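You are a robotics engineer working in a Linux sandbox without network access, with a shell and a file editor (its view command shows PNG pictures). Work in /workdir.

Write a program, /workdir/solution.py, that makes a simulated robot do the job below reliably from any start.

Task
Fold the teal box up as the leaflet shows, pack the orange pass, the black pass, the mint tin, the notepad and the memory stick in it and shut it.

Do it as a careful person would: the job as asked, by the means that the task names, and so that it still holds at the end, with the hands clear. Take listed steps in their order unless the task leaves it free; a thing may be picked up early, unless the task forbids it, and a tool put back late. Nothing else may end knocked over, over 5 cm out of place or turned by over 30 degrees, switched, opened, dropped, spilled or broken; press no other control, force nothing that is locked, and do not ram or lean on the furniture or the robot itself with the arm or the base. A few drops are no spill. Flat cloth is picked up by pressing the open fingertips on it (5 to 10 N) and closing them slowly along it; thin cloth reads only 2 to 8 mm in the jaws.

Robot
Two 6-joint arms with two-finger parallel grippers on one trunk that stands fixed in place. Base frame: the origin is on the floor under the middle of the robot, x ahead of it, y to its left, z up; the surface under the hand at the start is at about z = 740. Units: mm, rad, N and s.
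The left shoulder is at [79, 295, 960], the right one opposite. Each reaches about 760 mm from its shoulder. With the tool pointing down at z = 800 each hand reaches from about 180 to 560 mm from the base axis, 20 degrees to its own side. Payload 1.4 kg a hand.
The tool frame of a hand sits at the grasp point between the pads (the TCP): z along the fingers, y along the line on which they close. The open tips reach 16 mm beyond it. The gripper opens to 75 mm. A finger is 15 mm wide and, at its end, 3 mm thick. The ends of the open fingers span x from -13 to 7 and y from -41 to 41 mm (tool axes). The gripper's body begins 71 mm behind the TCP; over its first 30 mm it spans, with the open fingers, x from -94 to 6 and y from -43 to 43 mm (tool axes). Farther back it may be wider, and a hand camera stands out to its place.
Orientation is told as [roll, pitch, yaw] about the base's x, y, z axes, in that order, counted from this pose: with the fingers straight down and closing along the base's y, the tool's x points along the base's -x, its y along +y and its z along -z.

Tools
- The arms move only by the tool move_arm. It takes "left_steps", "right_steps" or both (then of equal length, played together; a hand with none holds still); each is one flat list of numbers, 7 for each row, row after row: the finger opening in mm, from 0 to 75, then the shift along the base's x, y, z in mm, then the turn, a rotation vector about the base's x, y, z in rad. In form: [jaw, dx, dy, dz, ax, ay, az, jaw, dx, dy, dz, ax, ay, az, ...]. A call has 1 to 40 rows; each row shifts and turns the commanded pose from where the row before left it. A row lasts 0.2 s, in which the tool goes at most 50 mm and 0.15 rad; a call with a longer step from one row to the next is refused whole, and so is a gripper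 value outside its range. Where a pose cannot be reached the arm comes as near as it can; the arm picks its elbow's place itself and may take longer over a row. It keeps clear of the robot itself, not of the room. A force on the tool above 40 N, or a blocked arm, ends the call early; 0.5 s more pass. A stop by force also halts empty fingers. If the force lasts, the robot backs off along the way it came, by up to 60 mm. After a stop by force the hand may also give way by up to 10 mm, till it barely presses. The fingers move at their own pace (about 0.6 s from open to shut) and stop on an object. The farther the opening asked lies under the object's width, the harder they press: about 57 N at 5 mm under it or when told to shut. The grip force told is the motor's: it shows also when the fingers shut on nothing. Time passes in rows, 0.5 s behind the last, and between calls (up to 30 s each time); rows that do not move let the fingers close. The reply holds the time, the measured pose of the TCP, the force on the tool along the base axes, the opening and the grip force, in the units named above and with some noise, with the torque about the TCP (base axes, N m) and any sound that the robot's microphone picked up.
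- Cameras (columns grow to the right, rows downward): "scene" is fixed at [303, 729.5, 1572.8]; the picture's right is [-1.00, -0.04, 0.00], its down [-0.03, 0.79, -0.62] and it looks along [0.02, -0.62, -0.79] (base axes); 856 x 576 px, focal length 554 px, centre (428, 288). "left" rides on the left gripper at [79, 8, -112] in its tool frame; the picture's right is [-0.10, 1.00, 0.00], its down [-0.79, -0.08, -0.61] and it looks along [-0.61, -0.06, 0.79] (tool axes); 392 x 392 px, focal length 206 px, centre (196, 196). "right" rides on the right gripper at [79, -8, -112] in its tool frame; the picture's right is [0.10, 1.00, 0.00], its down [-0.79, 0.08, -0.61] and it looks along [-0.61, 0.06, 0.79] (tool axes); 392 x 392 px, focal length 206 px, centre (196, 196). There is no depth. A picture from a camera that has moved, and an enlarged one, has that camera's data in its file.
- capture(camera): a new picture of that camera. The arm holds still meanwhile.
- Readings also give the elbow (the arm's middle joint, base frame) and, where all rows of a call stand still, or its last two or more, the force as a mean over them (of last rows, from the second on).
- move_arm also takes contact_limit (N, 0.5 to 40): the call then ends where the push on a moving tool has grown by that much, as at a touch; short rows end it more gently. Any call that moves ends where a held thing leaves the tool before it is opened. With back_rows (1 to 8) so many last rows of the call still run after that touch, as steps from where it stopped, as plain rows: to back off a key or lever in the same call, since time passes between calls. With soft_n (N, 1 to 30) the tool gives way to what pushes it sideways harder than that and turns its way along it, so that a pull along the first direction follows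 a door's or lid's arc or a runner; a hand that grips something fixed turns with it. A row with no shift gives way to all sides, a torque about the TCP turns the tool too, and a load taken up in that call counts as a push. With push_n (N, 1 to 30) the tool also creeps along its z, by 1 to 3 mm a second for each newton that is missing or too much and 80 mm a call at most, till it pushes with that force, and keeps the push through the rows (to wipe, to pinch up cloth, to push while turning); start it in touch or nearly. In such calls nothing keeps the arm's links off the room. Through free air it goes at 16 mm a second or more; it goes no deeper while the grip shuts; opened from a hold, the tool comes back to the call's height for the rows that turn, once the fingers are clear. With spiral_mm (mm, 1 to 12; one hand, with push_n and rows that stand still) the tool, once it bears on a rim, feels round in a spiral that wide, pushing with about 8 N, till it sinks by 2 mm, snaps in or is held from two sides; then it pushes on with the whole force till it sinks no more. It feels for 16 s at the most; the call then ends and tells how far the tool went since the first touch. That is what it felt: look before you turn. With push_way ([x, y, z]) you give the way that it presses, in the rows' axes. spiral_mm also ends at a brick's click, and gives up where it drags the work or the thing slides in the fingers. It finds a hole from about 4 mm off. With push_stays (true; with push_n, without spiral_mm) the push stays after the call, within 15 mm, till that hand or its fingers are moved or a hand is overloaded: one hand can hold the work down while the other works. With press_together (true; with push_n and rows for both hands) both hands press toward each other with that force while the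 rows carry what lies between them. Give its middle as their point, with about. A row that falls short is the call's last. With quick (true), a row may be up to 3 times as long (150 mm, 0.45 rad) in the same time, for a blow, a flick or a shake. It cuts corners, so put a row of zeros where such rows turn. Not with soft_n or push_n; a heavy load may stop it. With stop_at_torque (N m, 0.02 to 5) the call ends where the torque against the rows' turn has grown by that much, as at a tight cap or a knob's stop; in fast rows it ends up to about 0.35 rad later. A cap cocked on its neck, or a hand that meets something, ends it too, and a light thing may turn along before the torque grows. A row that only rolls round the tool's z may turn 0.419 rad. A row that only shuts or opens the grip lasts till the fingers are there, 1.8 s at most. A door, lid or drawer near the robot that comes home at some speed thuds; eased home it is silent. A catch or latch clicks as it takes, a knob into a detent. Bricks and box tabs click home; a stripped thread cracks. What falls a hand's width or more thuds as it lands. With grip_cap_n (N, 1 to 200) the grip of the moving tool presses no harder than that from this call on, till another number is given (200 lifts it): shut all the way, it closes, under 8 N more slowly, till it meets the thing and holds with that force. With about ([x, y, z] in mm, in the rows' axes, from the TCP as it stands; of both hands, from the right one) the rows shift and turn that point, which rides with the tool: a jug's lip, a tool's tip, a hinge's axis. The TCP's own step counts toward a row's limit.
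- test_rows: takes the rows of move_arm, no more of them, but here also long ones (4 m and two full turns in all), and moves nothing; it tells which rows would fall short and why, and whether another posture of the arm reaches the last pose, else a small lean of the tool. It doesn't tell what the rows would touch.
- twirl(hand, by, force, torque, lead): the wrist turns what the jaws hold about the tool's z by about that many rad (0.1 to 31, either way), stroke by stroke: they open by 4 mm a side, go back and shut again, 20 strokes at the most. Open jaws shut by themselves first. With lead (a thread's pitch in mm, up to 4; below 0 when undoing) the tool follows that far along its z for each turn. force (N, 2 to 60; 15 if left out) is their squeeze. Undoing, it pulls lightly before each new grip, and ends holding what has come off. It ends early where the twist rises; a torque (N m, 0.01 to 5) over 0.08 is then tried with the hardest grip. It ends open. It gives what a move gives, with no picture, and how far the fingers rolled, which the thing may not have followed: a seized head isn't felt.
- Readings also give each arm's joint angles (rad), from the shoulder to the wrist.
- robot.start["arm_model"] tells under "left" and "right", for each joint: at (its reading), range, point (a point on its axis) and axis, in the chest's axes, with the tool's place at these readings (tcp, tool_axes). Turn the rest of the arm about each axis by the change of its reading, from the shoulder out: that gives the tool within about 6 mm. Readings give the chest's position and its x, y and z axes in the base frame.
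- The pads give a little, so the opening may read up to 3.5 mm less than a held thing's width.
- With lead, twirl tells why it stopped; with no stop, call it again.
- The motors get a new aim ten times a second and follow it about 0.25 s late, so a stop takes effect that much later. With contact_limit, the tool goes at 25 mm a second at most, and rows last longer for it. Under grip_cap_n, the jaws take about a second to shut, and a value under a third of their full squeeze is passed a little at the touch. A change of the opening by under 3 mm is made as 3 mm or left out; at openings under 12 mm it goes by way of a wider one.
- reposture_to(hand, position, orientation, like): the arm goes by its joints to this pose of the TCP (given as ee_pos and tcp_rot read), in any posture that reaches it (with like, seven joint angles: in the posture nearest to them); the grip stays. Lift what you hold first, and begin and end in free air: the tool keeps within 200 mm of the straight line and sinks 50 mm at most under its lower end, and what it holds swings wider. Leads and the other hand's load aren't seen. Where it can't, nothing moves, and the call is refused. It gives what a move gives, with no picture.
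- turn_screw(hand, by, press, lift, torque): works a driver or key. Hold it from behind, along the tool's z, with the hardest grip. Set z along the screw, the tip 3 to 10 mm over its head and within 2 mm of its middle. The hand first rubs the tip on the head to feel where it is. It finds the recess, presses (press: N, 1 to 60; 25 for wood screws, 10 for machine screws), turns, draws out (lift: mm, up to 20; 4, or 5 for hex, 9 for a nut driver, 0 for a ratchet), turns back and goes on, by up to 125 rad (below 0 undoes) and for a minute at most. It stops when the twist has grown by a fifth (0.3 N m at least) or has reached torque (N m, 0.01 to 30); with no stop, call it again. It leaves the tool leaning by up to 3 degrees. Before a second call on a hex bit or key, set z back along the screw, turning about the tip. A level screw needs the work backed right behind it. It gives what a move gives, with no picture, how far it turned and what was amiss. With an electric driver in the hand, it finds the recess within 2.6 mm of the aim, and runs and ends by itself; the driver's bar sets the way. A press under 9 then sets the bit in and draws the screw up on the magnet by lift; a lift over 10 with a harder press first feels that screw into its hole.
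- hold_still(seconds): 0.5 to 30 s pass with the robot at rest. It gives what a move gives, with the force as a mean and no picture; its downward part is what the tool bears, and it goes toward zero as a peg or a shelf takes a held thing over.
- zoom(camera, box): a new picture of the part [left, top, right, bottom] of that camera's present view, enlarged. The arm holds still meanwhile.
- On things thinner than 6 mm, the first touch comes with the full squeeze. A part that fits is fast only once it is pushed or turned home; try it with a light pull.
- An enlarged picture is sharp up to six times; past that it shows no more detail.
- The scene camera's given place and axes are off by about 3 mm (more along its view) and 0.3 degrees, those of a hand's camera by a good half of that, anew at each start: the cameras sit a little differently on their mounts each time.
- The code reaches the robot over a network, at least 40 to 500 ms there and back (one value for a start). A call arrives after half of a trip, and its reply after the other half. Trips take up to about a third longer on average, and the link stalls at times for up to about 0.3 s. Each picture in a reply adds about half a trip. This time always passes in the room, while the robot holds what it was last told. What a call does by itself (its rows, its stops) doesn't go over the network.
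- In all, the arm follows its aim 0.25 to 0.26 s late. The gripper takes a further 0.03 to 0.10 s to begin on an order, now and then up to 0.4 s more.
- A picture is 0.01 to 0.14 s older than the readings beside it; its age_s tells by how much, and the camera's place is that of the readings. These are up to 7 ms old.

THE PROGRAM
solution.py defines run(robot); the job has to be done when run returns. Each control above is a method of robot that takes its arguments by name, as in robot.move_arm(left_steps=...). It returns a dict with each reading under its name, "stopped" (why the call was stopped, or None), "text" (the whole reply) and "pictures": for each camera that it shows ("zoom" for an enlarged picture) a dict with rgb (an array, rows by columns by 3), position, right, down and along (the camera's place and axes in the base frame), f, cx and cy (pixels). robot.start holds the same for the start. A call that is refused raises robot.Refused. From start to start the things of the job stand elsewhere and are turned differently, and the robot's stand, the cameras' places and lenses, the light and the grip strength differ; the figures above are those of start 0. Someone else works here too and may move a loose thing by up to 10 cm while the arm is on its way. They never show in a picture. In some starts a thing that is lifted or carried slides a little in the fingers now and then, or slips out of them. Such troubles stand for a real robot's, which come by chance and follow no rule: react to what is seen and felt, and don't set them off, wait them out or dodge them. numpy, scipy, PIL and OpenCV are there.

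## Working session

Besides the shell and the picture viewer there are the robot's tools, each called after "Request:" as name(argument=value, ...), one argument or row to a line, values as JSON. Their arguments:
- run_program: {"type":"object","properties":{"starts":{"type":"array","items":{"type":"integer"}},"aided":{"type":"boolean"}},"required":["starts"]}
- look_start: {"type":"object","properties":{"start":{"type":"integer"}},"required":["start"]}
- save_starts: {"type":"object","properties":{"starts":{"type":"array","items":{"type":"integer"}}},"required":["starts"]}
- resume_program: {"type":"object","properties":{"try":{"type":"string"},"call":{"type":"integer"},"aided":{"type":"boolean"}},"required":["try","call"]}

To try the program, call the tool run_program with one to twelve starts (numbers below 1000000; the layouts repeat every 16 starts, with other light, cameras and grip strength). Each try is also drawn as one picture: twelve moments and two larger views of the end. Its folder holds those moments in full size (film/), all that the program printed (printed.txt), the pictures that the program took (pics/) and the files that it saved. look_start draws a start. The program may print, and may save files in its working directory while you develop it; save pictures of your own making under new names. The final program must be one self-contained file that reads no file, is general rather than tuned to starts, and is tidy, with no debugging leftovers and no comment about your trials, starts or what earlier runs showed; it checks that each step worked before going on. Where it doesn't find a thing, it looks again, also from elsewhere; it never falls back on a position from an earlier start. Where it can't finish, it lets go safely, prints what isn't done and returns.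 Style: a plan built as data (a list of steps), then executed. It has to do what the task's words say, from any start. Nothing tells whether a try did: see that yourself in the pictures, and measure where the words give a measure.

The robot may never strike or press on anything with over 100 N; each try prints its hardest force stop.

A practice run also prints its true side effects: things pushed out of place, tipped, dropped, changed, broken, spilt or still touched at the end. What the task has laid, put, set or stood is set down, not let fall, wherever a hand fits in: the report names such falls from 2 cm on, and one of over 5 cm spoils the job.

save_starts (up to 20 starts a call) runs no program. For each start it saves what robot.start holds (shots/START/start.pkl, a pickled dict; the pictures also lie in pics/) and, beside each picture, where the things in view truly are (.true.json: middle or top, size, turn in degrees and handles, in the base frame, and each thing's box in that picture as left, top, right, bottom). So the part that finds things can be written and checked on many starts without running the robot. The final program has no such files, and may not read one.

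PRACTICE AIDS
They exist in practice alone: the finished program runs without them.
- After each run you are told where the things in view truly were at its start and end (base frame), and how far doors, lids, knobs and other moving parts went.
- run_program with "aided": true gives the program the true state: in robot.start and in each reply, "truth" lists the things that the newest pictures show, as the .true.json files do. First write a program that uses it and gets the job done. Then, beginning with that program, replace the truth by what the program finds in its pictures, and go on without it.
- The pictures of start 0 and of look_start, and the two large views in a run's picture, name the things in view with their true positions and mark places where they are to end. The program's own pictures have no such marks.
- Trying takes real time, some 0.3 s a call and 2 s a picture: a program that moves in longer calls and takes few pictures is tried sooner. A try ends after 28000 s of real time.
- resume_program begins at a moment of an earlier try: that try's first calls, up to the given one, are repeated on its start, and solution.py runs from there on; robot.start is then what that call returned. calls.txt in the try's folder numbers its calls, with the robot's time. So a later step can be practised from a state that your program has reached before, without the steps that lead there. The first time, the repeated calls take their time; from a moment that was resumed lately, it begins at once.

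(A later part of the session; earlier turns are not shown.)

View /tmp/a.png

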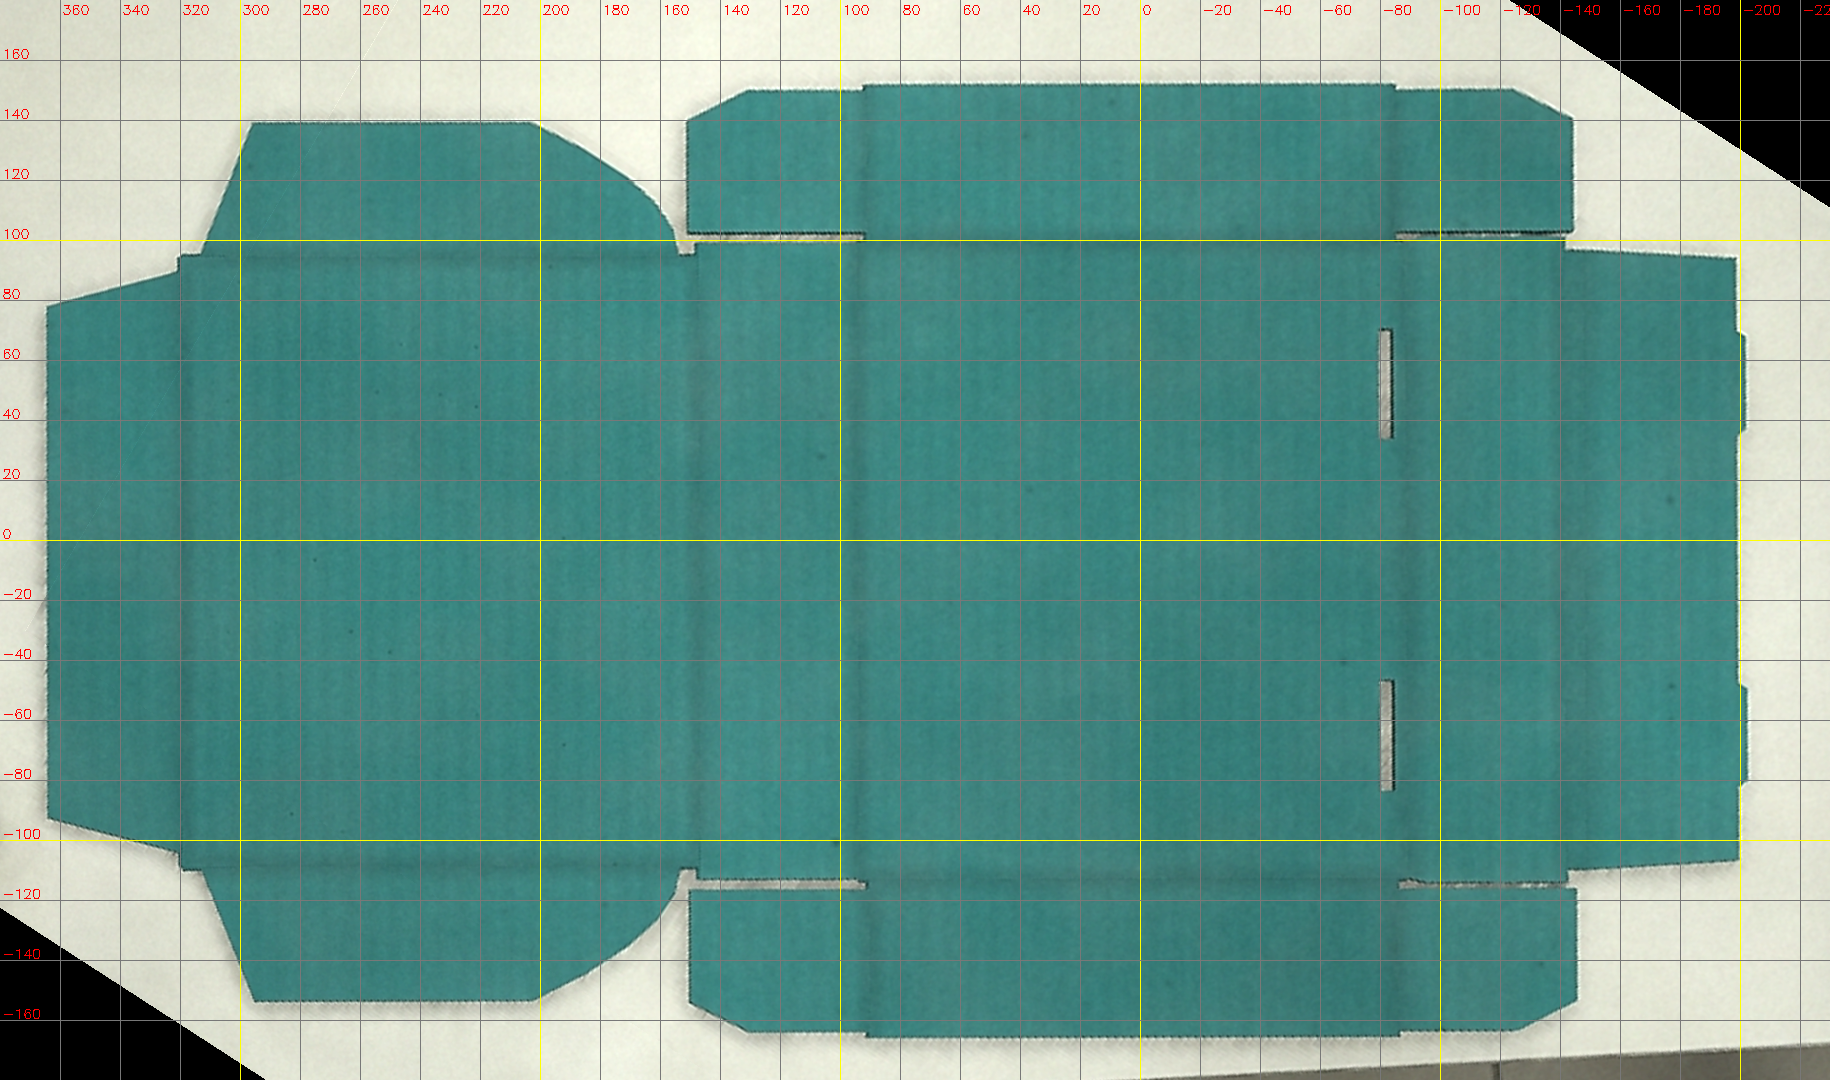

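```bash
cd /workdir
cat > solution.py <<'E'
import numpy as np, json, time
from scipy.spatial.transform import Rotation as Rot
def run(robot):
    def show(r):
        print('--',time.time()-t0, r['text'].replace('\n',' | '), list(r['pictures']) if 'pictures' in r else None)
    t0=time.time()
    def zoomtcp(r,h,w=130):
        c=robot.start['pictures']['scene']; d=np.array(r[h+'_ee_pos'])+[30,0,60]-c['position']; z=d@c['along']
        x=c['cx']+c['f']*(d@c['right'])/z; y=c['cy']+c['f']*(d@c['down'])/z; s=w*c['f']/z
        robot.zoom(camera='scene',box=[max(0,x-1.5*s),max(0,y-s),min(856,x+1.5*s),min(576,y+s)])
    r=robot.move_arm(left_steps=[75,0,0,-25,0,0,0]*4); show(r); print(r.keys())
    r=robot.move_arm(left_steps=[75,0,0,0,0,0,0]*1); show(r)
    r=robot.move_arm(left_steps=[75,0,0,0,0,0,0]*1); show(r)
    zoomtcp(r,'left')
    r=robot.move_arm(left_steps=[75,0,0,0,0,0,0.13]*12); show(r)
    zoomtcp(r,'left')
    r=robot.move_arm(left_steps=[0,0,0,0,0,0,0]*2); show(r)
    zoomtcp(r,'left')
    r=robot.move_arm(left_steps=[0,0,0,0,0,0,-0.13]*12); show(r)
    zoomtcp(r,'left')
    for i in range(4):
        r=robot.move_arm(left_steps=[0,2,0,0,0,0,0]); show(r)
    for i in range(4):
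        r=robot.move_arm(left_steps=[0,-2,0,0,0,0,0]); show(r)
    r=robot.move_arm(left_steps=[0,0,0,-10,0,0,0]*20,contact_limit=5); show(r)
    zoomtcp(r,'left',60)
    for i in range(4):
        r=robot.move_arm(left_steps=[0,0,0,-3,0,0,0]); show(r)
    for i in range(6):
        r=robot.move_arm(left_steps=[0,0,0,4,0,0,0]); show(r)
    r=robot.test_rows(left_steps=[0,0,0,100,0,0,0,0,500,0,0,0,0,0]); print(r)
E
```

```text
(no output)
```

Request:
run_program(
  starts=[9],
  aided=true,
)

```text
start 9: the program ran to its end; ended at 32 s after 31 calls; force stops 0; side effects: none; picture: runs/003_start9/film.png
truly, at the start (base frame, mm): teal box middle [445.0, -4.0, 741.0], turned -12.0 degrees; orange pass middle [350.0, -358.0, 748.0], turned -114.0 degrees; teal box inside top [445.0, -2.0, 743.0], turned -12.0 degrees; black pass middle [497.0, -427.0, 748.0], turned 24.0 degrees; mint tin middle [320.0, 384.0, 749.0], turned 46.0 degrees; notepad middle [396.0, 506.0, 749.0], turned 95.0 degrees; memory stick middle [506.0, 429.0, 749.0], turned 133.0 degrees; teal box left lid wing middle [373.0, 251.0, 741.0], turned to 0.0 degrees (shut 90.0, open 0.0); teal box left back ear middle [338.0, 138.0, 741.0], turned to 0.0 degrees (shut 90.0, open 0.0); teal box left front ear middle [290.0, -92.0, 741.0], turned to -0.0 degrees (shut 90.0, open 0.0); teal box left side middle [314.0, 23.0, 741.0], turned to 0.0 degrees (shut 90.0, open 0.0); teal box lid middle [492.0, 222.0, 741.0], turned to 0.0 degrees (shut 90.0, open 0.0); teal box back wall middle [469.0, 112.0, 741.0], turned to -0.0 degrees (shut 90.0, open 0.0); teal box front wall middle [420.0, -120.0, 741.0], turned to -0.0 degrees (shut 90.0, open 0.0); teal box wall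 top middle [414.0, -149.0, 741.0], turned to -0.0 degrees (shut 90.0, open 0.0); teal box inner wall middle [408.0, -178.0, 741.0], turned to -0.0 degrees (shut 90.0, open 0.0)
truly, at the end (base frame, mm): teal box middle [444.0, -4.0, 742.0], turned -12.0 degrees; orange pass middle [350.0, -358.0, 748.0], turned -114.0 degrees; teal box inside top [445.0, -2.0, 743.0], turned -12.0 degrees; black pass middle [497.0, -427.0, 748.0], turned 24.0 degrees; mint tin middle [320.0, 384.0, 749.0], turned 46.0 degrees; notepad middle [396.0, 506.0, 749.0], turned 95.0 degrees; memory stick middle [506.0, 429.0, 749.0], turned 133.0 degrees; teal box left lid wing middle [373.0, 251.0, 742.0], turned to -0.0 degrees (shut 90.0, open 0.0); teal box left back ear middle [338.0, 138.0, 742.0], turned to 0.0 degrees (shut 90.0, open 0.0); teal box lid middle [492.0, 222.0, 742.0], turned to 0.0 degrees (shut 90.0, open 0.0); teal box back wall middle [469.0, 112.0, 742.0], turned to -0.0 degrees (shut 90.0, open 0.0); teal box left side middle [314.0, 23.0, 742.0], turned to -0.0 degrees (shut 90.0, open 0.0); teal box lid flap middle [514.0, 328.0, 742.0], turned to -0.0 degrees (shut 90.0, open 0.0); teal box left front ear middle [290.0, -92.0, 742.0], turned to -0.0 degrees (shut 90.0, open 0.0); teal box right lid wing middle [613.0, 200.0, 742.0], turned to -0.0 degrees (shut 90.0, open 0.0); teal box right back ear middle [599.0, 84.0, 742.0], turned to -0.0 degrees (shut 90.0, open 0.0)
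truly, parts that move: teal box left lid wing turns from 90 (shut) to 0 (open) degrees: 0 at the start, 0 to 0 on the way, -0 at the end; teal box left back ear turns from 90 (shut) to 0 (open) degrees: 0 at the start, 0 to 0 on the way, 0 at the end; teal box left front ear turns from 90 (shut) to 0 (open) degrees: -0 at the start, -0 to -0 on the way, -0 at the end; teal box left side turns from 90 (shut) to 0 (open) degrees: 0 at the start, 0 to 0 on the way, -0 at the end; teal box lid turns from 90 (shut) to 0 (open) degrees: 0 at the start, 0 to 0 on the way, 0 at the end; teal box back wall turns from 90 (shut) to 0 (open) degrees: -0 at the start, -0 to -0 on the way, -0 at the end; teal box front wall turns from 90 (shut) to 0 (open) degrees: -0 at the start, -0 to -0 on the way, -0 at the end; teal box wall top turns from 90 (shut) to 0 (open) degrees: -0 at the start, -0 to -0 on the way, -0 at the end
p': [445.0, -2.0, 743.0], 'size': [186.0, 146.0], 'yaw': -12.0}, {'name': 'black pass', 'centre': [497.0, -427.0, 748.0], 'size': [68.0, 94.0, 17.0], 'yaw': 24.0, 'tilt': 0, 'foot_top_z': [740.0, 757.0]}, {'name': 'mint tin', 'centre': [320.0, 384.0, 749.0], 'size': [61.0, 47.0, 19.0], 'yaw': 46.0, 'tilt': 0, 'foot_top_z': [740.0, 759.0]}, {'name': 'notepad', 'centre': [396.0, 506.0, 749.0], 'size': [51.0, 38.0, 18.0], 'yaw': 95.0, 'tilt': 0, 'foot_top_z': [740.0, 758.0]}, {'name': 'memory stick', 'centre': [506.0, 429.0, 749.0], 'size': [70.0, 30.0, 18.0], 'yaw': 133.0, 'tilt': 0, 'foot_top_z': [740.0, 758.0]}, {'name': 'teal box left lid wing', 'centre': [373.0, 251.0, 742.0], 'handles': [[359.0, 266.0, 742.0]], 'moves': 'turns', 'axis': [0.21, 0.98, 0.0], 'pivot': [392.0, 243.0, 742.0], 'now': -0.0, 'shut_open': [90.0, 0.0]}, {'name': 'teal box left back ear',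 'centre': [338.0, 138.0, 742.0], 'handles': [[353.0, 158.0, 742.0]], 'moves': 'turns', 'axis': [0.98, -0.21, 0.0], 'pivot': [332.0, 110.0, 742.0], 'now': 0.0, 'shut_open': [90.0, 0.0]}, {'name': 'teal box lid', 'centre': [492.0, 222.0, 742.0], 'moves': 'turns', 'axis': [0.98, -0.21, 0.0], 'pivot': [474.0, 137.0, 742.0], 'now': 0.0, 'shut_open': [90.0, 0.0]}, {'name': 'teal box back wall', 'centre': [469.0, 112.0, 742.0], 'moves': 'turns', 'axis': [0.98, -0.21, 0.0], 'pivot': [463.0, 86.0, 742.0], 'now': -0.0, 'shut_open': [90.0, 0.0]}, {'name': 'teal box left side', 'centre': [314.0, 23.0, 742.0], 'moves': 'turns', 'axis': [0.21, 0.98, 0.0], 'pivot': [340.0, 18.0, 742.0], 'now': -0.0, 'shut_open': [90.0, 0.0]}, {'name': 'teal box lid flap', 'centre': [514.0, 328.0, 742.0], 'handles': [[517.0, 343.0, 742.0]], 'moves': 'turns', 'axis': [0.98, -0.21, 0.0], 'pivot': [510.0, 307.0, 742.0], 'now': -0.0, 'shut_open': [90.0, 0.0]}, {'name': 'teal box left front ear', 'centre': [290.0, -92.0, 742.0], 'handles': [[296.0, -116.0, 742.0]], 'moves': 'turns', 'axis': [-0.98, 0.21, 0.0], 'pivot': [295.0, -63.0, 742.0], 'now': -0.0, 'shut_open': [90.0, 0.0]}, {'name': 'teal box right lid wing', 'centre': [613.0, 200.0, 742.0], 'handles': [[631.0, 209.0, 742.0]], 'moves': 'turns', 'axis': [-0.21, -0.98, 0.0], 'pivot': [592.0, 201.0, 742.0], 'now': -0.0, 'shut_open': [90.0, 0.0]}, {'name': 'teal box right back ear', 'centre': [599.0, 84.0, 742.0], 'handles': [[599.0, 107.0, 742.0]], 'moves': 'turns', 'axis': [0.98, -0.21, 0.0], 'pivot': [593.0, 55.0, 742.0], 'now': -0.0, 'shut_open': [90.0, 0.0]}], 'pictures': {}}
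```

```bash
cd /workdir; d=$(ls -d runs/* | tail -1); sed -e 's/| right_ee_pos.*chest axes[^|]*\]\]//' $d/printed.txt | cut -c1-520; ls $d/pics | head -50 | tr '\n' ' '
```

```text
-- 0.805274248123169 clock: 1.4 | left_ee_pos: [343.0, 198.9, 883.1] | left_tcp_rot: [0.002, -0.007, 0.0] | left_contact_force: [0.5, 0.2, -0.3] | left_moment: [0.0, 0.06, 0.0] | left_grip_width: 74.9 | left_grip_force: 0.1 | left_joint angles: [0.302, 0.323, 0.0, 1.84, 0.974, 1.576, 0.302] | left_elbow: [158.9, 269.2, 1210.1]  []
dict_keys(['stopped', 'text', 'clock', 'left_ee_pos', 'left_tcp_rot', 'left_contact_force', 'left_moment', 'left_grip_width', 'left_grip_force', 'left_joint angles', 'left_elbow', 'right_ee_pos', 'right_tcp_rot', 'right_contact_force', 'right_moment', 'right_grip_width', 'right_grip_force', 'right_joint angles', 'right_elbow', "left joints allow a turn about the tool's z of", 'chest position', 'chest axes', 'truth', 'pictures'])
-- 1.2497189044952393 clock: 2.2 | left_ee_pos: [342.9, 199.0, 883.1] | left_tcp_rot: [0.002, -0.007, 0.0] | left_contact_force: [-0.4, -0.7, 0.2] | left_mean force: [0.19, -0.39, 1.11] | left_moment: [0.02, 0.04, 0.02] | left_grip_width: 74.9 | left_grip_force: 0.2 | left_joint angles: [0.302, 0.323, 0.0, 1.84, 0.974, 1.576, 0.302] | left_elbow: [158.9, 269.2, 1210.1]  []
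-- 1.7036809921264648 clock: 3.0 | left_ee_pos: [342.9, 199.0, 883.1] | left_tcp_rot: [0.002, -0.007, 0.0] | left_contact_force: [1.4, 0.3, 0.0] | left_mean force: [0.3, -0.08, 0.67] | left_moment: [0.0, 0.03, -0.02] | left_grip_width: 74.9 | left_grip_force: 0.0 | left_joint angles: [0.302, 0.323, 0.0, 1.84, 0.974, 1.576, 0.302] | left_elbow: [158.9, 269.2, 1210.1]  []
-- 4.191870927810669 clock: 6.2 | left_ee_pos: [341.1, 199.6, 879.5] | left_tcp_rot: [0.007, -0.002, 1.546] | left_contact_force: [3.6, -1.2, 0.1] | left_moment: [0.1, 0.03, -0.04] | left_grip_width: 74.9 | left_grip_force: 0.0 | left_joint angles: [0.197, 0.147, 0.0, 2.079, 0.925, 1.571, 1.745] | left_elbow: [116.9, 288.0, 1220.9]  []
-- 5.70426082611084 clock: 7.8 | left_ee_pos: [340.4, 199.3, 880.1] | left_tcp_rot: [0.007, -0.003, 1.554] | left_contact_force: [-0.5, 1.0, -0.1] | left_mean force: [0.42, 0.17, -0.23] | left_moment: [0.01, 0.01, -0.02] | left_grip_width: 0.0 | left_grip_force: 45.7 | left_joint angles: [0.201, 0.143, 0.0, 2.08, 0.925, 1.573, 1.754] | left_elbow: [116.1, 288.1, 1221.1]  []
-- 8.021751880645752 clock: 10.9 | left_ee_pos: [341.9, 201.0, 880.9] | left_tcp_rot: [0.002, -0.005, 0.009] | left_contact_force: [-4.8, 1.8, -0.9] | left_moment: [-0.01, -0.08, 0.07] | left_grip_width: 0.0 | left_grip_force: 45.7 | left_joint angles: [0.295, 0.323, 0.0, 1.85, 0.965, 1.574, 0.304] | left_elbow: [159.0, 270.0, 1209.9]  []
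-- 9.165125846862793 clock: 11.9 | left_ee_pos: [343.2, 199.5, 881.0] | left_tcp_rot: [0.002, -0.007, 0.005] | left_contact_force: [-1.6, 0.6, -0.5] | left_moment: [0.04, -0.02, 0.0] | left_grip_width: 0.0 | left_grip_force: 46.0 | left_joint angles: [0.298, 0.326, 0.0, 1.843, 0.967, 1.574, 0.304] | left_elbow: [159.9, 269.0, 1209.9]  []
-- 9.742290735244751 clock: 12.7 | left_ee_pos: [345.1, 199.3, 880.4] | left_tcp_rot: [0.001, -0.005, 0.003] | left_contact_force: [-3.9, 1.6, -1.4] | left_moment: [0.04, -0.05, 0.04] | left_grip_width: 0.0 | left_grip_force: 45.7 | left_joint angles: [0.298, 0.335, 0.0, 1.834, 0.969, 1.574, 0.302] | left_elbow: [162.0, 269.0, 1209.0]  []
-- 10.226460695266724 clock: 13.5 | left_ee_pos: [347.1, 199.2, 880.7] | left_tcp_rot: [0.002, -0.007, 0.003] | left_contact_force: [-3.0, 0.4, -0.2] | left_moment: [-0.03, -0.03, 0.0] | left_grip_width: 0.0 | left_grip_force: 45.7 | left_joint angles: [0.297, 0.34, 0.0, 1.826, 0.97, 1.574, 0.3] | left_elbow: [162.9, 267.9, 1209.1]  []
-- 10.693332433700562 clock: 14.3 | left_ee_pos: [349.7, 199.1, 880.5] | left_tcp_rot: [0.002, -0.005, 0.003] | left_contact_force: [-4.3, 1.5, -0.6] | left_moment: [-0.01, -0.04, 0.08] | left_grip_width: 0.0 | left_grip_force: 45.8 | left_joint angles: [0.295, 0.351, 0.0, 1.813, 0.974, 1.574, 0.298] | left_elbow: [166.0, 267.9, 1208.1]  []
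-- 11.170347929000854 clock: 15.2 | left_ee_pos: [349.3, 198.6, 880.5] | left_tcp_rot: [0.002, -0.007, 0.002] | left_contact_force: [3.1, -0.7, -0.5] | left_moment: [0.03, -0.02, 0.03] | left_grip_width: 0.0 | left_grip_force: 46.0 | left_joint angles: [0.297, 0.349, 0.0, 1.815, 0.972, 1.574, 0.298] | left_elbow: [165.1, 268.0, 1207.8]  []
-- 11.64435863494873 clock: 15.9 | left_ee_pos: [346.4, 199.5, 879.2] | left_tcp_rot: [0.003, 0.0, 0.002] | left_contact_force: [2.3, -0.6, 0.6] | left_moment: [-0.01, 0.06, 0.0] | left_grip_width: 0.0 | left_grip_force: 46.4 | left_joint angles: [0.297, 0.346, 0.0, 1.826, 0.972, 1.574, 0.298] | left_elbow: [165.1, 268.0, 1207.8]  []
-- 12.12354826927185 clock: 16.8 | left_ee_pos: [343.4, 199.7, 879.8] | left_tcp_rot: [0.003, 0.0, 0.0] | left_contact_force: [2.1, -0.4, 0.2] | left_moment: [0.03, -0.01, 0.02] | left_grip_width: 0.0 | left_grip_force: 46.3 | left_joint angles: [0.298, 0.335, 0.0, 1.836, 0.972, 1.574, 0.298] | left_elbow: [162.0, 268.8, 1209.0]  []
-- 12.581055641174316 clock: 17.6 | left_ee_pos: [341.4, 200.7, 879.7] | left_tcp_rot: [0.005, 0.004, 0.0] | left_contact_force: [5.8, -1.4, -0.8] | left_moment: [0.01, 0.01, -0.03] | left_grip_width: 0.0 | left_grip_force: 46.2 | left_joint angles: [0.298, 0.33, 0.0, 1.847, 0.97, 1.574, 0.298] | left_elbow: [161.0, 269.1, 1209.9]  []
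-- 16.56215190887451 clock: 23.6 | left_ee_pos: [342.5, 199.5, 758.1] | left_tcp_rot: [0.002, -0.005, 0.0] | left_contact_force: [-0.6, -0.1, 0.6] | left_moment: [0.02, 0.02, 0.0] | left_grip_width: 0.0 | left_grip_force: 46.1 | left_joint angles: [0.3, 0.583, 0.0, 2.03, 0.524, 1.574, 0.3] | left_elbow: [218.1, 251.1, 1180.1]  | stopped in row 14 (left hand): the force on the tool changed by as much as was asked; the commanded pose now lies on the row's line, as far along as the tool got []
-- 18.49714231491089 clock: 24.6 | left_ee_pos: [342.7, 199.3, 757.9] | left_tcp_rot: [0.002, -0.005, 0.0] | left_contact_force: [1.4, -0.2, 1.8] | left_moment: [0.04, -0.01, -0.01] | left_grip_width: 0.0 | left_grip_force: 46.0 | left_joint angles: [0.302, 0.585, 0.0, 2.03, 0.522, 1.574, 0.3] | left_elbow: [218.1, 251.1, 1180.1]  []
-- 19.5008602142334 clock: 25.4 | left_ee_pos: [342.7, 199.2, 757.6] | left_tcp_rot: [0.002, -0.005, 0.0] | left_contact_force: [-0.5, 0.5, 3.6] | left_moment: [-0.07, -0.03, 0.01] | left_grip_width: 0.0 | left_grip_force: 45.5 | left_joint angles: [0.302, 0.585, 0.0, 2.03, 0.522, 1.574, 0.3] | left_elbow: [218.1, 251.1, 1180.1]  []
-- 20.461762189865112 clock: 26.2 | left_ee_pos: [342.6, 198.9, 757.5] | left_tcp_rot: [0.002, -0.005, -0.001] | left_contact_force: [0.1, 0.7, 8.0] | left_moment: [-0.02, -0.01, -0.03] | left_grip_width: 0.0 | left_grip_force: 46.0 | left_joint angles: [0.302, 0.586, 0.0, 2.03, 0.52, 1.574, 0.302] | left_elbow: [218.1, 251.1, 1180.1]  []
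-- 21.53807258605957 clock: 27.0 | left_ee_pos: [342.6, 199.0, 757.3] | left_tcp_rot: [0.002, -0.005, 0.0] | left_contact_force: [-2.4, 0.9, 9.6] | left_moment: [0.03, -0.01, 0.04] | left_grip_width: 0.0 | left_grip_force: 46.0 | left_joint angles: [0.302, 0.586, 0.0, 2.03, 0.52, 1.574, 0.3] | left_elbow: [218.9, 250.9, 1180.0]  []
-- 22.52052640914917 clock: 27.8 | left_ee_pos: [342.7, 199.0, 757.7] | left_tcp_rot: [0.002, -0.005, 0.0] | left_contact_force: [-0.3, 0.7, 6.0] | left_moment: [0.03, -0.04, 0.0] | left_grip_width: 0.0 | left_grip_force: 46.2 | left_joint angles: [0.302, 0.585, 0.0, 2.03, 0.522, 1.574, 0.3] | left_elbow: [218.0, 251.0, 1180.1]  []
-- 23.580199241638184 clock: 28.6 | left_ee_pos: [343.0, 199.8, 758.0] | left_tcp_rot: [0.002, -0.005, 0.002] | left_contact_force: [0.5, -0.5, 1.8] | left_moment: [0.04, -0.09, 0.04] | left_grip_width: 0.0 | left_grip_force: 46.2 | left_joint angles: [0.298, 0.585, 0.0, 2.03, 0.522, 1.574, 0.3] | left_elbow: [218.0, 251.0, 1180.1]  []
-- 24.642463207244873 clock: 29.5 | left_ee_pos: [342.7, 199.4, 758.2] | left_tcp_rot: [0.002, -0.005, 0.0] | left_contact_force: [1.2, 0.1, 0.7] | left_moment: [0.04, 0.0, -0.02] | left_grip_width: 0.0 | left_grip_force: 46.1 | left_joint angles: [0.3, 0.583, 0.0, 2.03, 0.524, 1.574, 0.3] | left_elbow: [218.0, 251.0, 1180.1]  []
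-- 25.431304931640625 clock: 30.3 | left_ee_pos: [341.4, 200.0, 759.2] | left_tcp_rot: [0.003, -0.002, 0.0] | left_contact_force: [3.8, -1.4, -2.3] | left_moment: [-0.01, 0.03, -0.01] | left_grip_width: 0.0 | left_grip_force: 45.8 | left_joint angles: [0.3, 0.579, 0.0, 2.033, 0.529, 1.574, 0.3] | left_elbow: [217.1, 250.9, 1180.8]  []
-- 25.906070470809937 clock: 31.1 | left_ee_pos: [340.7, 200.6, 763.2] | left_tcp_rot: [0.003, 0.0, 0.002] | left_contact_force: [0.5, 0.1, -2.1] | left_moment: [0.0, -0.06, 0.03] | left_grip_width: 0.0 | left_grip_force: 46.3 | left_joint angles: [0.298, 0.569, 0.0, 2.032, 0.543, 1.574, 0.3] | left_elbow: [215.1, 251.9, 1182.9]  []
-- 26.36036205291748 clock: 31.9 | left_ee_pos: [340.0, 200.0, 766.5] | left_tcp_rot: [0.003, 0.0, 0.0] | left_contact_force: [0.0, 0.3, -0.2] | left_moment: [0.0, -0.02, 0.0] | left_grip_width: 0.0 | left_grip_force: 46.1 | left_joint angles: [0.3, 0.557, 0.0, 2.032, 0.553, 1.574, 0.3] | left_elbow: [212.9, 253.0, 1184.1]  []
{'stopped': None, 'text': 'left hand would fall short: row 2 (row 2: joint 4 at its end (1 is at the shoulder); short by 319.0 mm and 0.0 rad; no clear posture reaches the last pose from here)', 'left hand would fall short': 'row 2 (row 2: joint 4 at its end (1 is at the shoulder); short by 319.0 mm and 0.0 rad; no clear posture reaches the last pose from here)', 'truth': [{'name': 'teal box', 'centre': [444.0, -4.0, 742.0], 'size': [213.0, 183.0, 3.0], 'yaw': -12.0, 'tilt': 0, 'foot_top_z': [740.0, 743.0]}, {'name
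000_left.json 000_left.png 000_right.json 000_right.png 000_scene.json 000_scene.png 004_zoom.json 004_zoom.png 007_zoom.json 007_zoom.png 009_zoom.json 009_zoom.png 011_zoom.json 011_zoom.png 024_zoom.json 024_zoom.png 
```

```bash
cd /workdir/runs/003_start9/pics; python3 -c "
from PIL import Image
import numpy as np
a=[np.array(Image.open(f'{i:03d}_zoom.png').convert('RGB')) for i in (4,7,9,11,24)]
a=[(255*(x/255.)**0.55).astype('u1') for x in a]
Image.fromarray(np.vstack([np.hstack(a[0:2]),np.hstack([a[2],a[4]])])).save('/tmp/a.png')
"
```

```text
(no output)
```

View /tmp/a.png

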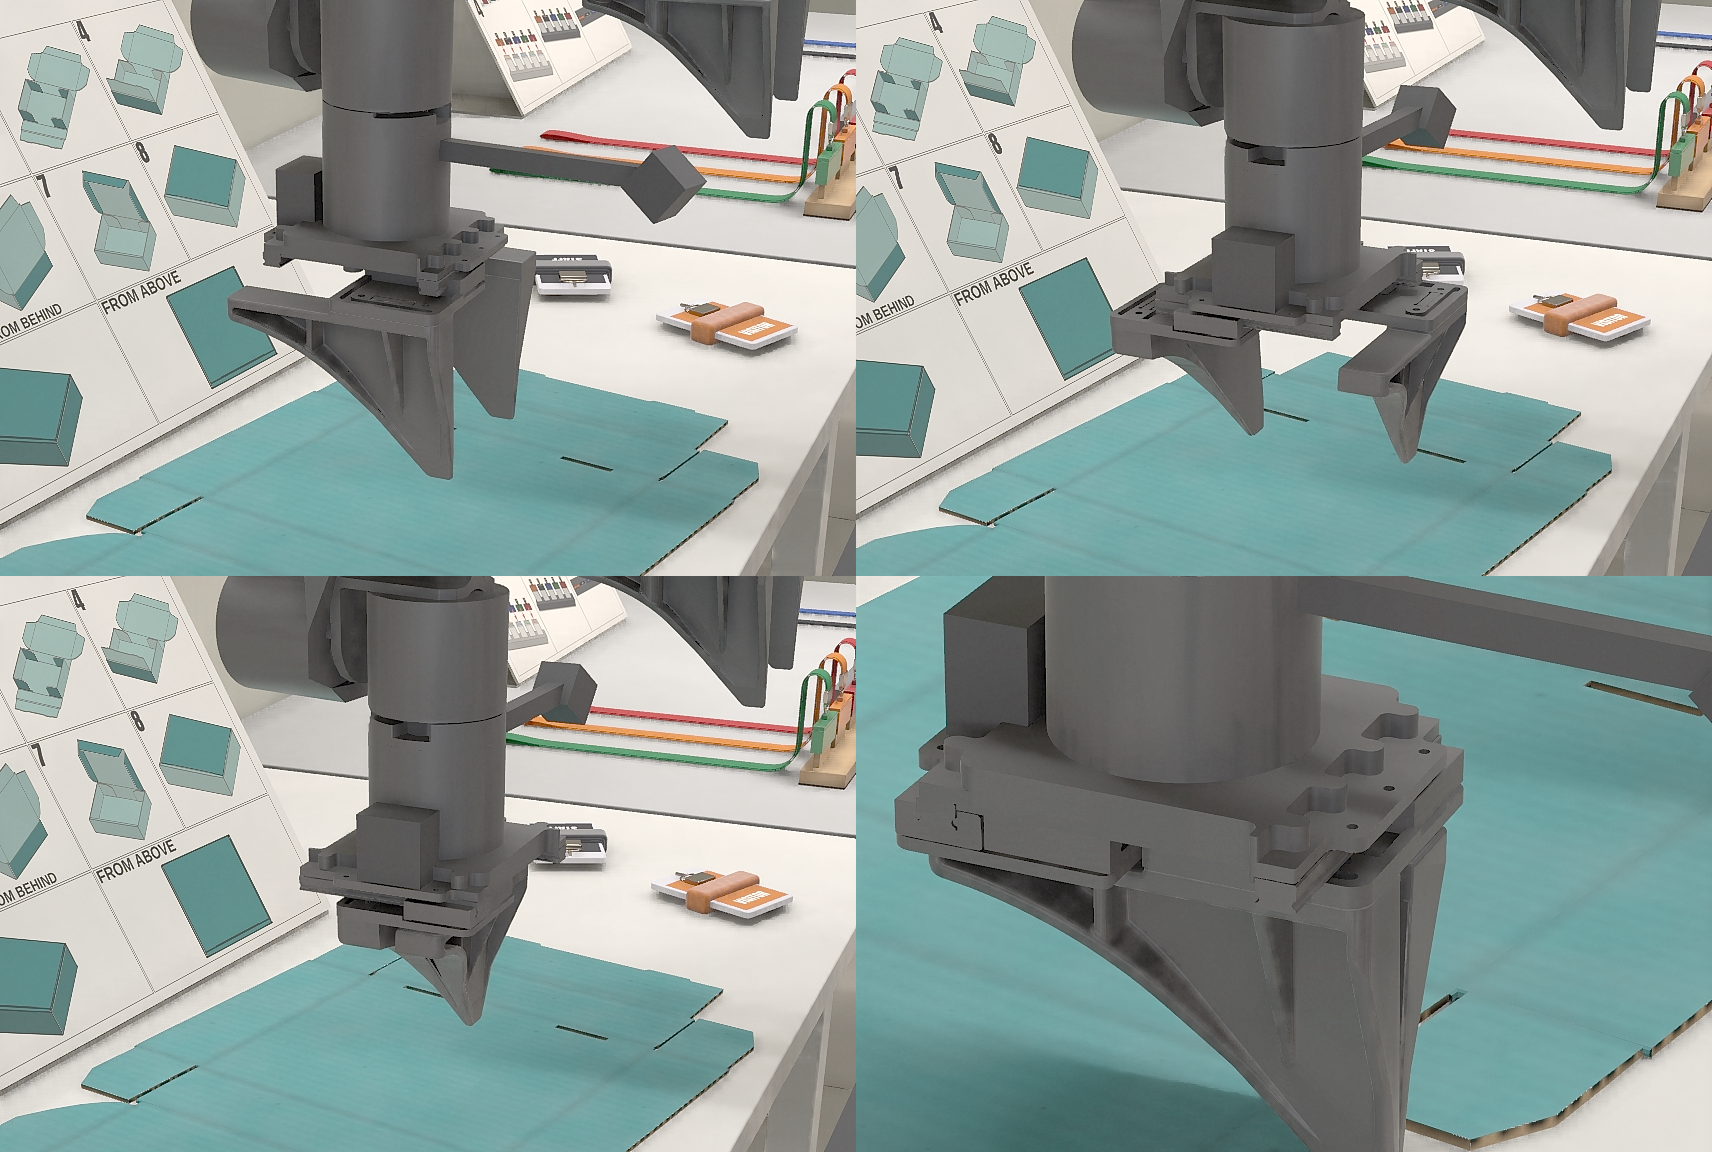

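```bash
mkdir -p /workdir/dev; cd /workdir/dev; cat > geo.py <<'E'
import numpy as np
import cv2
from scipy.optimize import least_squares
from scipy.spatial.transform import Rotation

HANDS = ("left", "right")
TABLE = 740.0
CARD = 3.0
DOWN = np.diag([-1.0, 1.0, -1.0])


# ---------------------------------------------------------------- geometry

def vec(*a):
    return np.array(a, float)


def unit(a):
    return np.asarray(a, float) / max(np.linalg.norm(a), 1e-9)


def rot(v):
    return cv2.Rodrigues(np.asarray(v, float).reshape(3, 1))[0]


def rotvec(r):
    return Rotation.from_matrix(r).as_rotvec()


def pose(p=(0, 0, 0), r=None):
    t = np.eye(4)
    t[:3, 3] = p
    if r is not None:
        t[:3, :3] = r
    return t


def inv(t):
    return pose(-t[:3, :3].T @ t[:3, 3], t[:3, :3].T)


def put(t, p):
    return np.asarray(p, float) @ t[:3, :3].T + t[:3, 3]


def turn(point, axis, angle):
    r = rot(np.asarray(axis, float) * angle)
    return pose(point - r @ np.asarray(point, float), r)


def flat_pose(x, y, yaw):
    return pose((x, y, TABLE), rot((0, 0, yaw)))


def yaw_of(t):
    return np.arctan2(t[1, 0], t[0, 0])


def wrap(a):
    return (a + np.pi) % (2 * np.pi) - np.pi


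def gap(a, b):
    """The shift and the turn that lead from pose a to pose b."""
    return np.r_[b[:3, 3] - a[:3, 3], rotvec(b[:3, :3] @ a[:3, :3].T)]


def moved(t, d):
    return pose(t[:3, 3] + d[:3], rot(d[3:]) @ t[:3, :3])


def reading(reply, hand):
    r = Rotation.from_euler("xyz", reply[hand + "_tcp_rot"]).as_matrix()
    return pose(reply[hand + "_ee_pos"], r @ DOWN)


class Chain:
    """The six joints of one arm."""

    USED = [0, 1, 3, 4, 5, 6]

    def __init__(self, model):
        self.at = np.array(model["at"])[self.USED]
        self.range = np.array(model["range"])[self.USED]
        self.points = np.array(model["point"])[self.USED] + (0, 0, 960)
        self.axes = np.array([unit(model["axis"][j]) for j in self.USED])
        u, _, vt = np.linalg.svd(np.array(model["tool_axes"]).T)
        self.tool = pose(np.array(model["tcp"]) + (0, 0, 960), u @ vt)

    def forward(self, q):
        """The tool's pose, and each joint's point and axis."""
        t, points, axes = np.eye(4), [], []
        for p, a, d in zip(self.points, self.axes, q - self.at):
            points.append(put(t, p))
            axes.append(t[:3, :3] @ a)
            t = t @ turn(p, a, d)
        return t @ self.tool, np.array(points), np.array(axes)

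    def solve(self, goal, q):
        """The joint angles for a pose, found from q on, and the miss in mm."""
        q = np.array(q, float)
        for _ in range(40):
            t, points, axes = self.forward(q)
            miss = gap(t, goal) * (1, 1, 1, 200, 200, 200)
            if np.linalg.norm(miss) < 0.05:
                break
            jac = np.c_[np.cross(axes, t[:3, 3] - points), 200 * axes].T
            step = np.linalg.solve(jac.T @ jac + 25 * np.eye(6), jac.T @ miss)
            q = np.clip(q + step / max(1, np.abs(step).max() / 0.4), *self.range.T)
        return q, np.linalg.norm(miss)


# ---------------------------------------------------------------- pictures

class View:
    """A picture with the pose and the lens of its camera."""

    def __init__(self, picture):
        self.rgb = np.asarray(picture["rgb"])[..., :3].astype(np.float32)
        u, _, vt = np.linalg.svd(np.c_[picture["right"], picture["down"], picture["along"]])
        self.pose = pose(picture["position"], u @ vt)
        self.f = picture["f"]
        self.centre = vec(picture["cx"], picture["cy"]) - 0.5
        r, g, b = np.moveaxis(self.rgb, 2, 0)
        self.tint = (g + b) / 2 - r
        r, g, b = np.moveaxis(cv2.GaussianBlur(self.rgb, (0, 0), 0.8), 2, 0)
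        self.teal = (np.minimum(g, b) - r > 0.2 * g + 3) & (b > 0.72 * g) & (b < 1.45 * g)

    def project(self, points, camera=None):
        p = put(inv(self.pose if camera is None else camera), points)
        return self.centre + self.f * p[..., :2] / np.maximum(p[..., 2:], 1.0)

    def inside(self, px, margin=1):
        h, w = self.tint.shape
        return (px > margin).all(-1) & (px[..., 0] < w - 1 - margin) & (px[..., 1] < h - 1 - margin)


def sample(image, px):
    px = np.clip(px, -10, 3000).astype(np.float32)
    shape = px.shape[:-1]
    px = px.reshape(-1, shape[-1] if len(shape) > 1 else 1, 2)
    out = cv2.remap(image.astype(np.float32), px[..., 0], px[..., 1], cv2.INTER_LINEAR)
    return out.reshape(shape + image.shape[2:])


HALF_OUTLINE = [(0, -202), (41.5, -202), (42.5, -205.2), (74.5, -205.2), (75.5, -202), (100.3, -202), (103.5, -145),
                (109.5, -145), (109.5, -147.7), (147.3, -147.7), (157.1, -127.5), (157.1, -88.6), (159.1, -88.6),
                (159.1, 88.6), (157.1, 88.6), (157.1, 127.5), (147.3, 147.7), (109.5, 147.7), (102.3, 151), (112, 153.5),
                (121.5, 159.5), (129, 168.5), (138, 184), (146.2, 199), (146.2, 292.7), (102.3, 309.7),
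                (102.3, 317.7), (97.3, 317.7), (85.2, 361.5), (0, 361.5)]
OUTLINE = np.array(HALF_OUTLINE[1:-1] + [(-u, v) for u, v in HALF_OUTLINE[-2:0:-1]])


def outline_marks(spacing=5.0):
    """Points on the flat blank's longer straight edges, with their outward normals."""
    points, normals = [], []
    for a, b in zip(OUTLINE, np.roll(OUTLINE, -1, 0)):
        length = np.linalg.norm(b - a)
        if length > 20:
            t = (b - a) / length
            for s in np.arange(4, length - 3, spacing):
                points.append([*(a + s * t), CARD])
                normals.append([t[1], -t[0], 0])
    return np.array(points), np.array(normals)


def teal_edges(view, camera, points, normals, reach):
    """Where the teal ends along each normal: indices, pixels and the normals in the picture."""
    px = view.project(points, camera)
    along = view.project(points + np.cross(normals, (0, 0, 1)), camera) - px
    n = along[:, ::-1] * (1, -1) / np.maximum(np.linalg.norm(along, axis=1, keepdims=True), 1e-9)
    n *= np.sign(((view.project(points + normals, camera) - px) * n).sum(1))[:, None]
    steps = np.arange(-reach - 4, reach + 4.01, 0.5)
    lines = px[:, None] + steps[None, :, None] * n[:, None]
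    tint, teal = sample(view.tint, lines), sample(view.teal, lines) > 0.5
    light = sample(view.rgb[..., 0], lines)
    seen = view.inside(lines)
    found, where = [], []
    for i in range(len(px)):
        ends = [k for k in np.flatnonzero(teal[i, :-1] & ~teal[i, 1:]) if 8 <= k < len(steps) - 9
                and teal[i, k - 8:k].all() and not teal[i, k + 1:k + 9].any() and seen[i, k - 8:k + 9].all()
                and light[i, k + 6:k + 9].mean() > 1.6 * light[i, k - 8:k - 4].mean() + 8]
        if ends:
            k = min(ends, key=lambda k: abs(steps[k]))
            high, low = tint[i, k - 8:k - 5].mean(), tint[i, k + 6:k + 9].mean()
            share = np.clip((tint[i, k - 5:k + 6] - low) / max(high - low, 1), 0, 1)
            found.append(i)
            where.append(px[i] + n[i] * (steps[k - 5] - 0.25 + 0.5 * share.sum()))
    return np.array(found, int), np.array(where).reshape(-1, 2), n[found]
E
cat > mot0.py <<'E'

class Arms:
    def __init__(self, robot):
        self.robot = robot
        self.last = robot.start
        self.aim = {h: reading(robot.start, h) for h in HANDS}
        self.jaw = {h: 75.0 for h in HANDS}
        self.chain = {h: Chain(robot.start["arm_model"][h]) for h in HANDS} if "arm_model" in robot.start else None

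    def go(self, hand, goal, jaw=None, speed=40):
        if jaw is not None: self.jaw[hand] = jaw
        d = gap(self.aim[hand], goal)
        n = int(max(1, np.ceil(np.linalg.norm(d[:3]) / speed), np.ceil(np.linalg.norm(d[3:]) / 0.13)))
        self.last = self.robot.move_arm(**{hand + "_steps": [float(x) for x in [self.jaw[hand], *(d / n)]] * n})
        self.aim[hand] = goal
        return self.last
E
cat > exp.py <<'E'

import pickle
def run(robot):
    A=Arms(robot); log=[]
    T={t['name']:t for t in robot.start['truth']}
    rng=np.random.default_rng(0)
    c=np.array(T['teal box']['centre'])
    park={h:pose((250,s*480,1000),DOWN) for h,s in (('left',1),('right',-1))}
    for h in HANDS: A.go(h,park[h])
    r=robot.capture(camera='scene'); log.append(('scene',A.last,r))
    for h,s in (('left',1),('right',-1)):
        n=0
        while n<22:
            yaw=-s*0.6+rng.uniform(-1.2,1.2); R=rot((0,0,yaw))@rot((rng.uniform(-.5,.5),rng.uniform(-.6,.35),0))@DOWN
            look=R@vec(-.3,0,.95); 
            tgt=c+vec(rng.uniform(-100,60),rng.uniform(-120,280),0)
            cam=tgt-look*rng.uniform(230,340)
            p=cam-R@vec(79,0,-112)
            G=pose(p,R)
            q,miss=A.chain[h].solve(G,np.array(A.last[h+'_joint angles'])[Chain.USED])
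            if miss>1 or p[2]<850 or p[0]<230 or p[0]>c[0]+40 or s*p[1]<-150 or np.any(q-A.chain[h].range[:,0]<.1) or np.any(A.chain[h].range[:,1]-q<.1): continue
            A.go(h,G); n+=1
            r=robot.capture(camera=h); log.append((h,A.last,r))
        A.go(h,park[h])
    pickle.dump((robot.start,log),open('log.pkl','wb'))
    print(list(r.keys()))
E
cat geo.py mot0.py exp.py > ../solution.py
```

```text
(no output)
```

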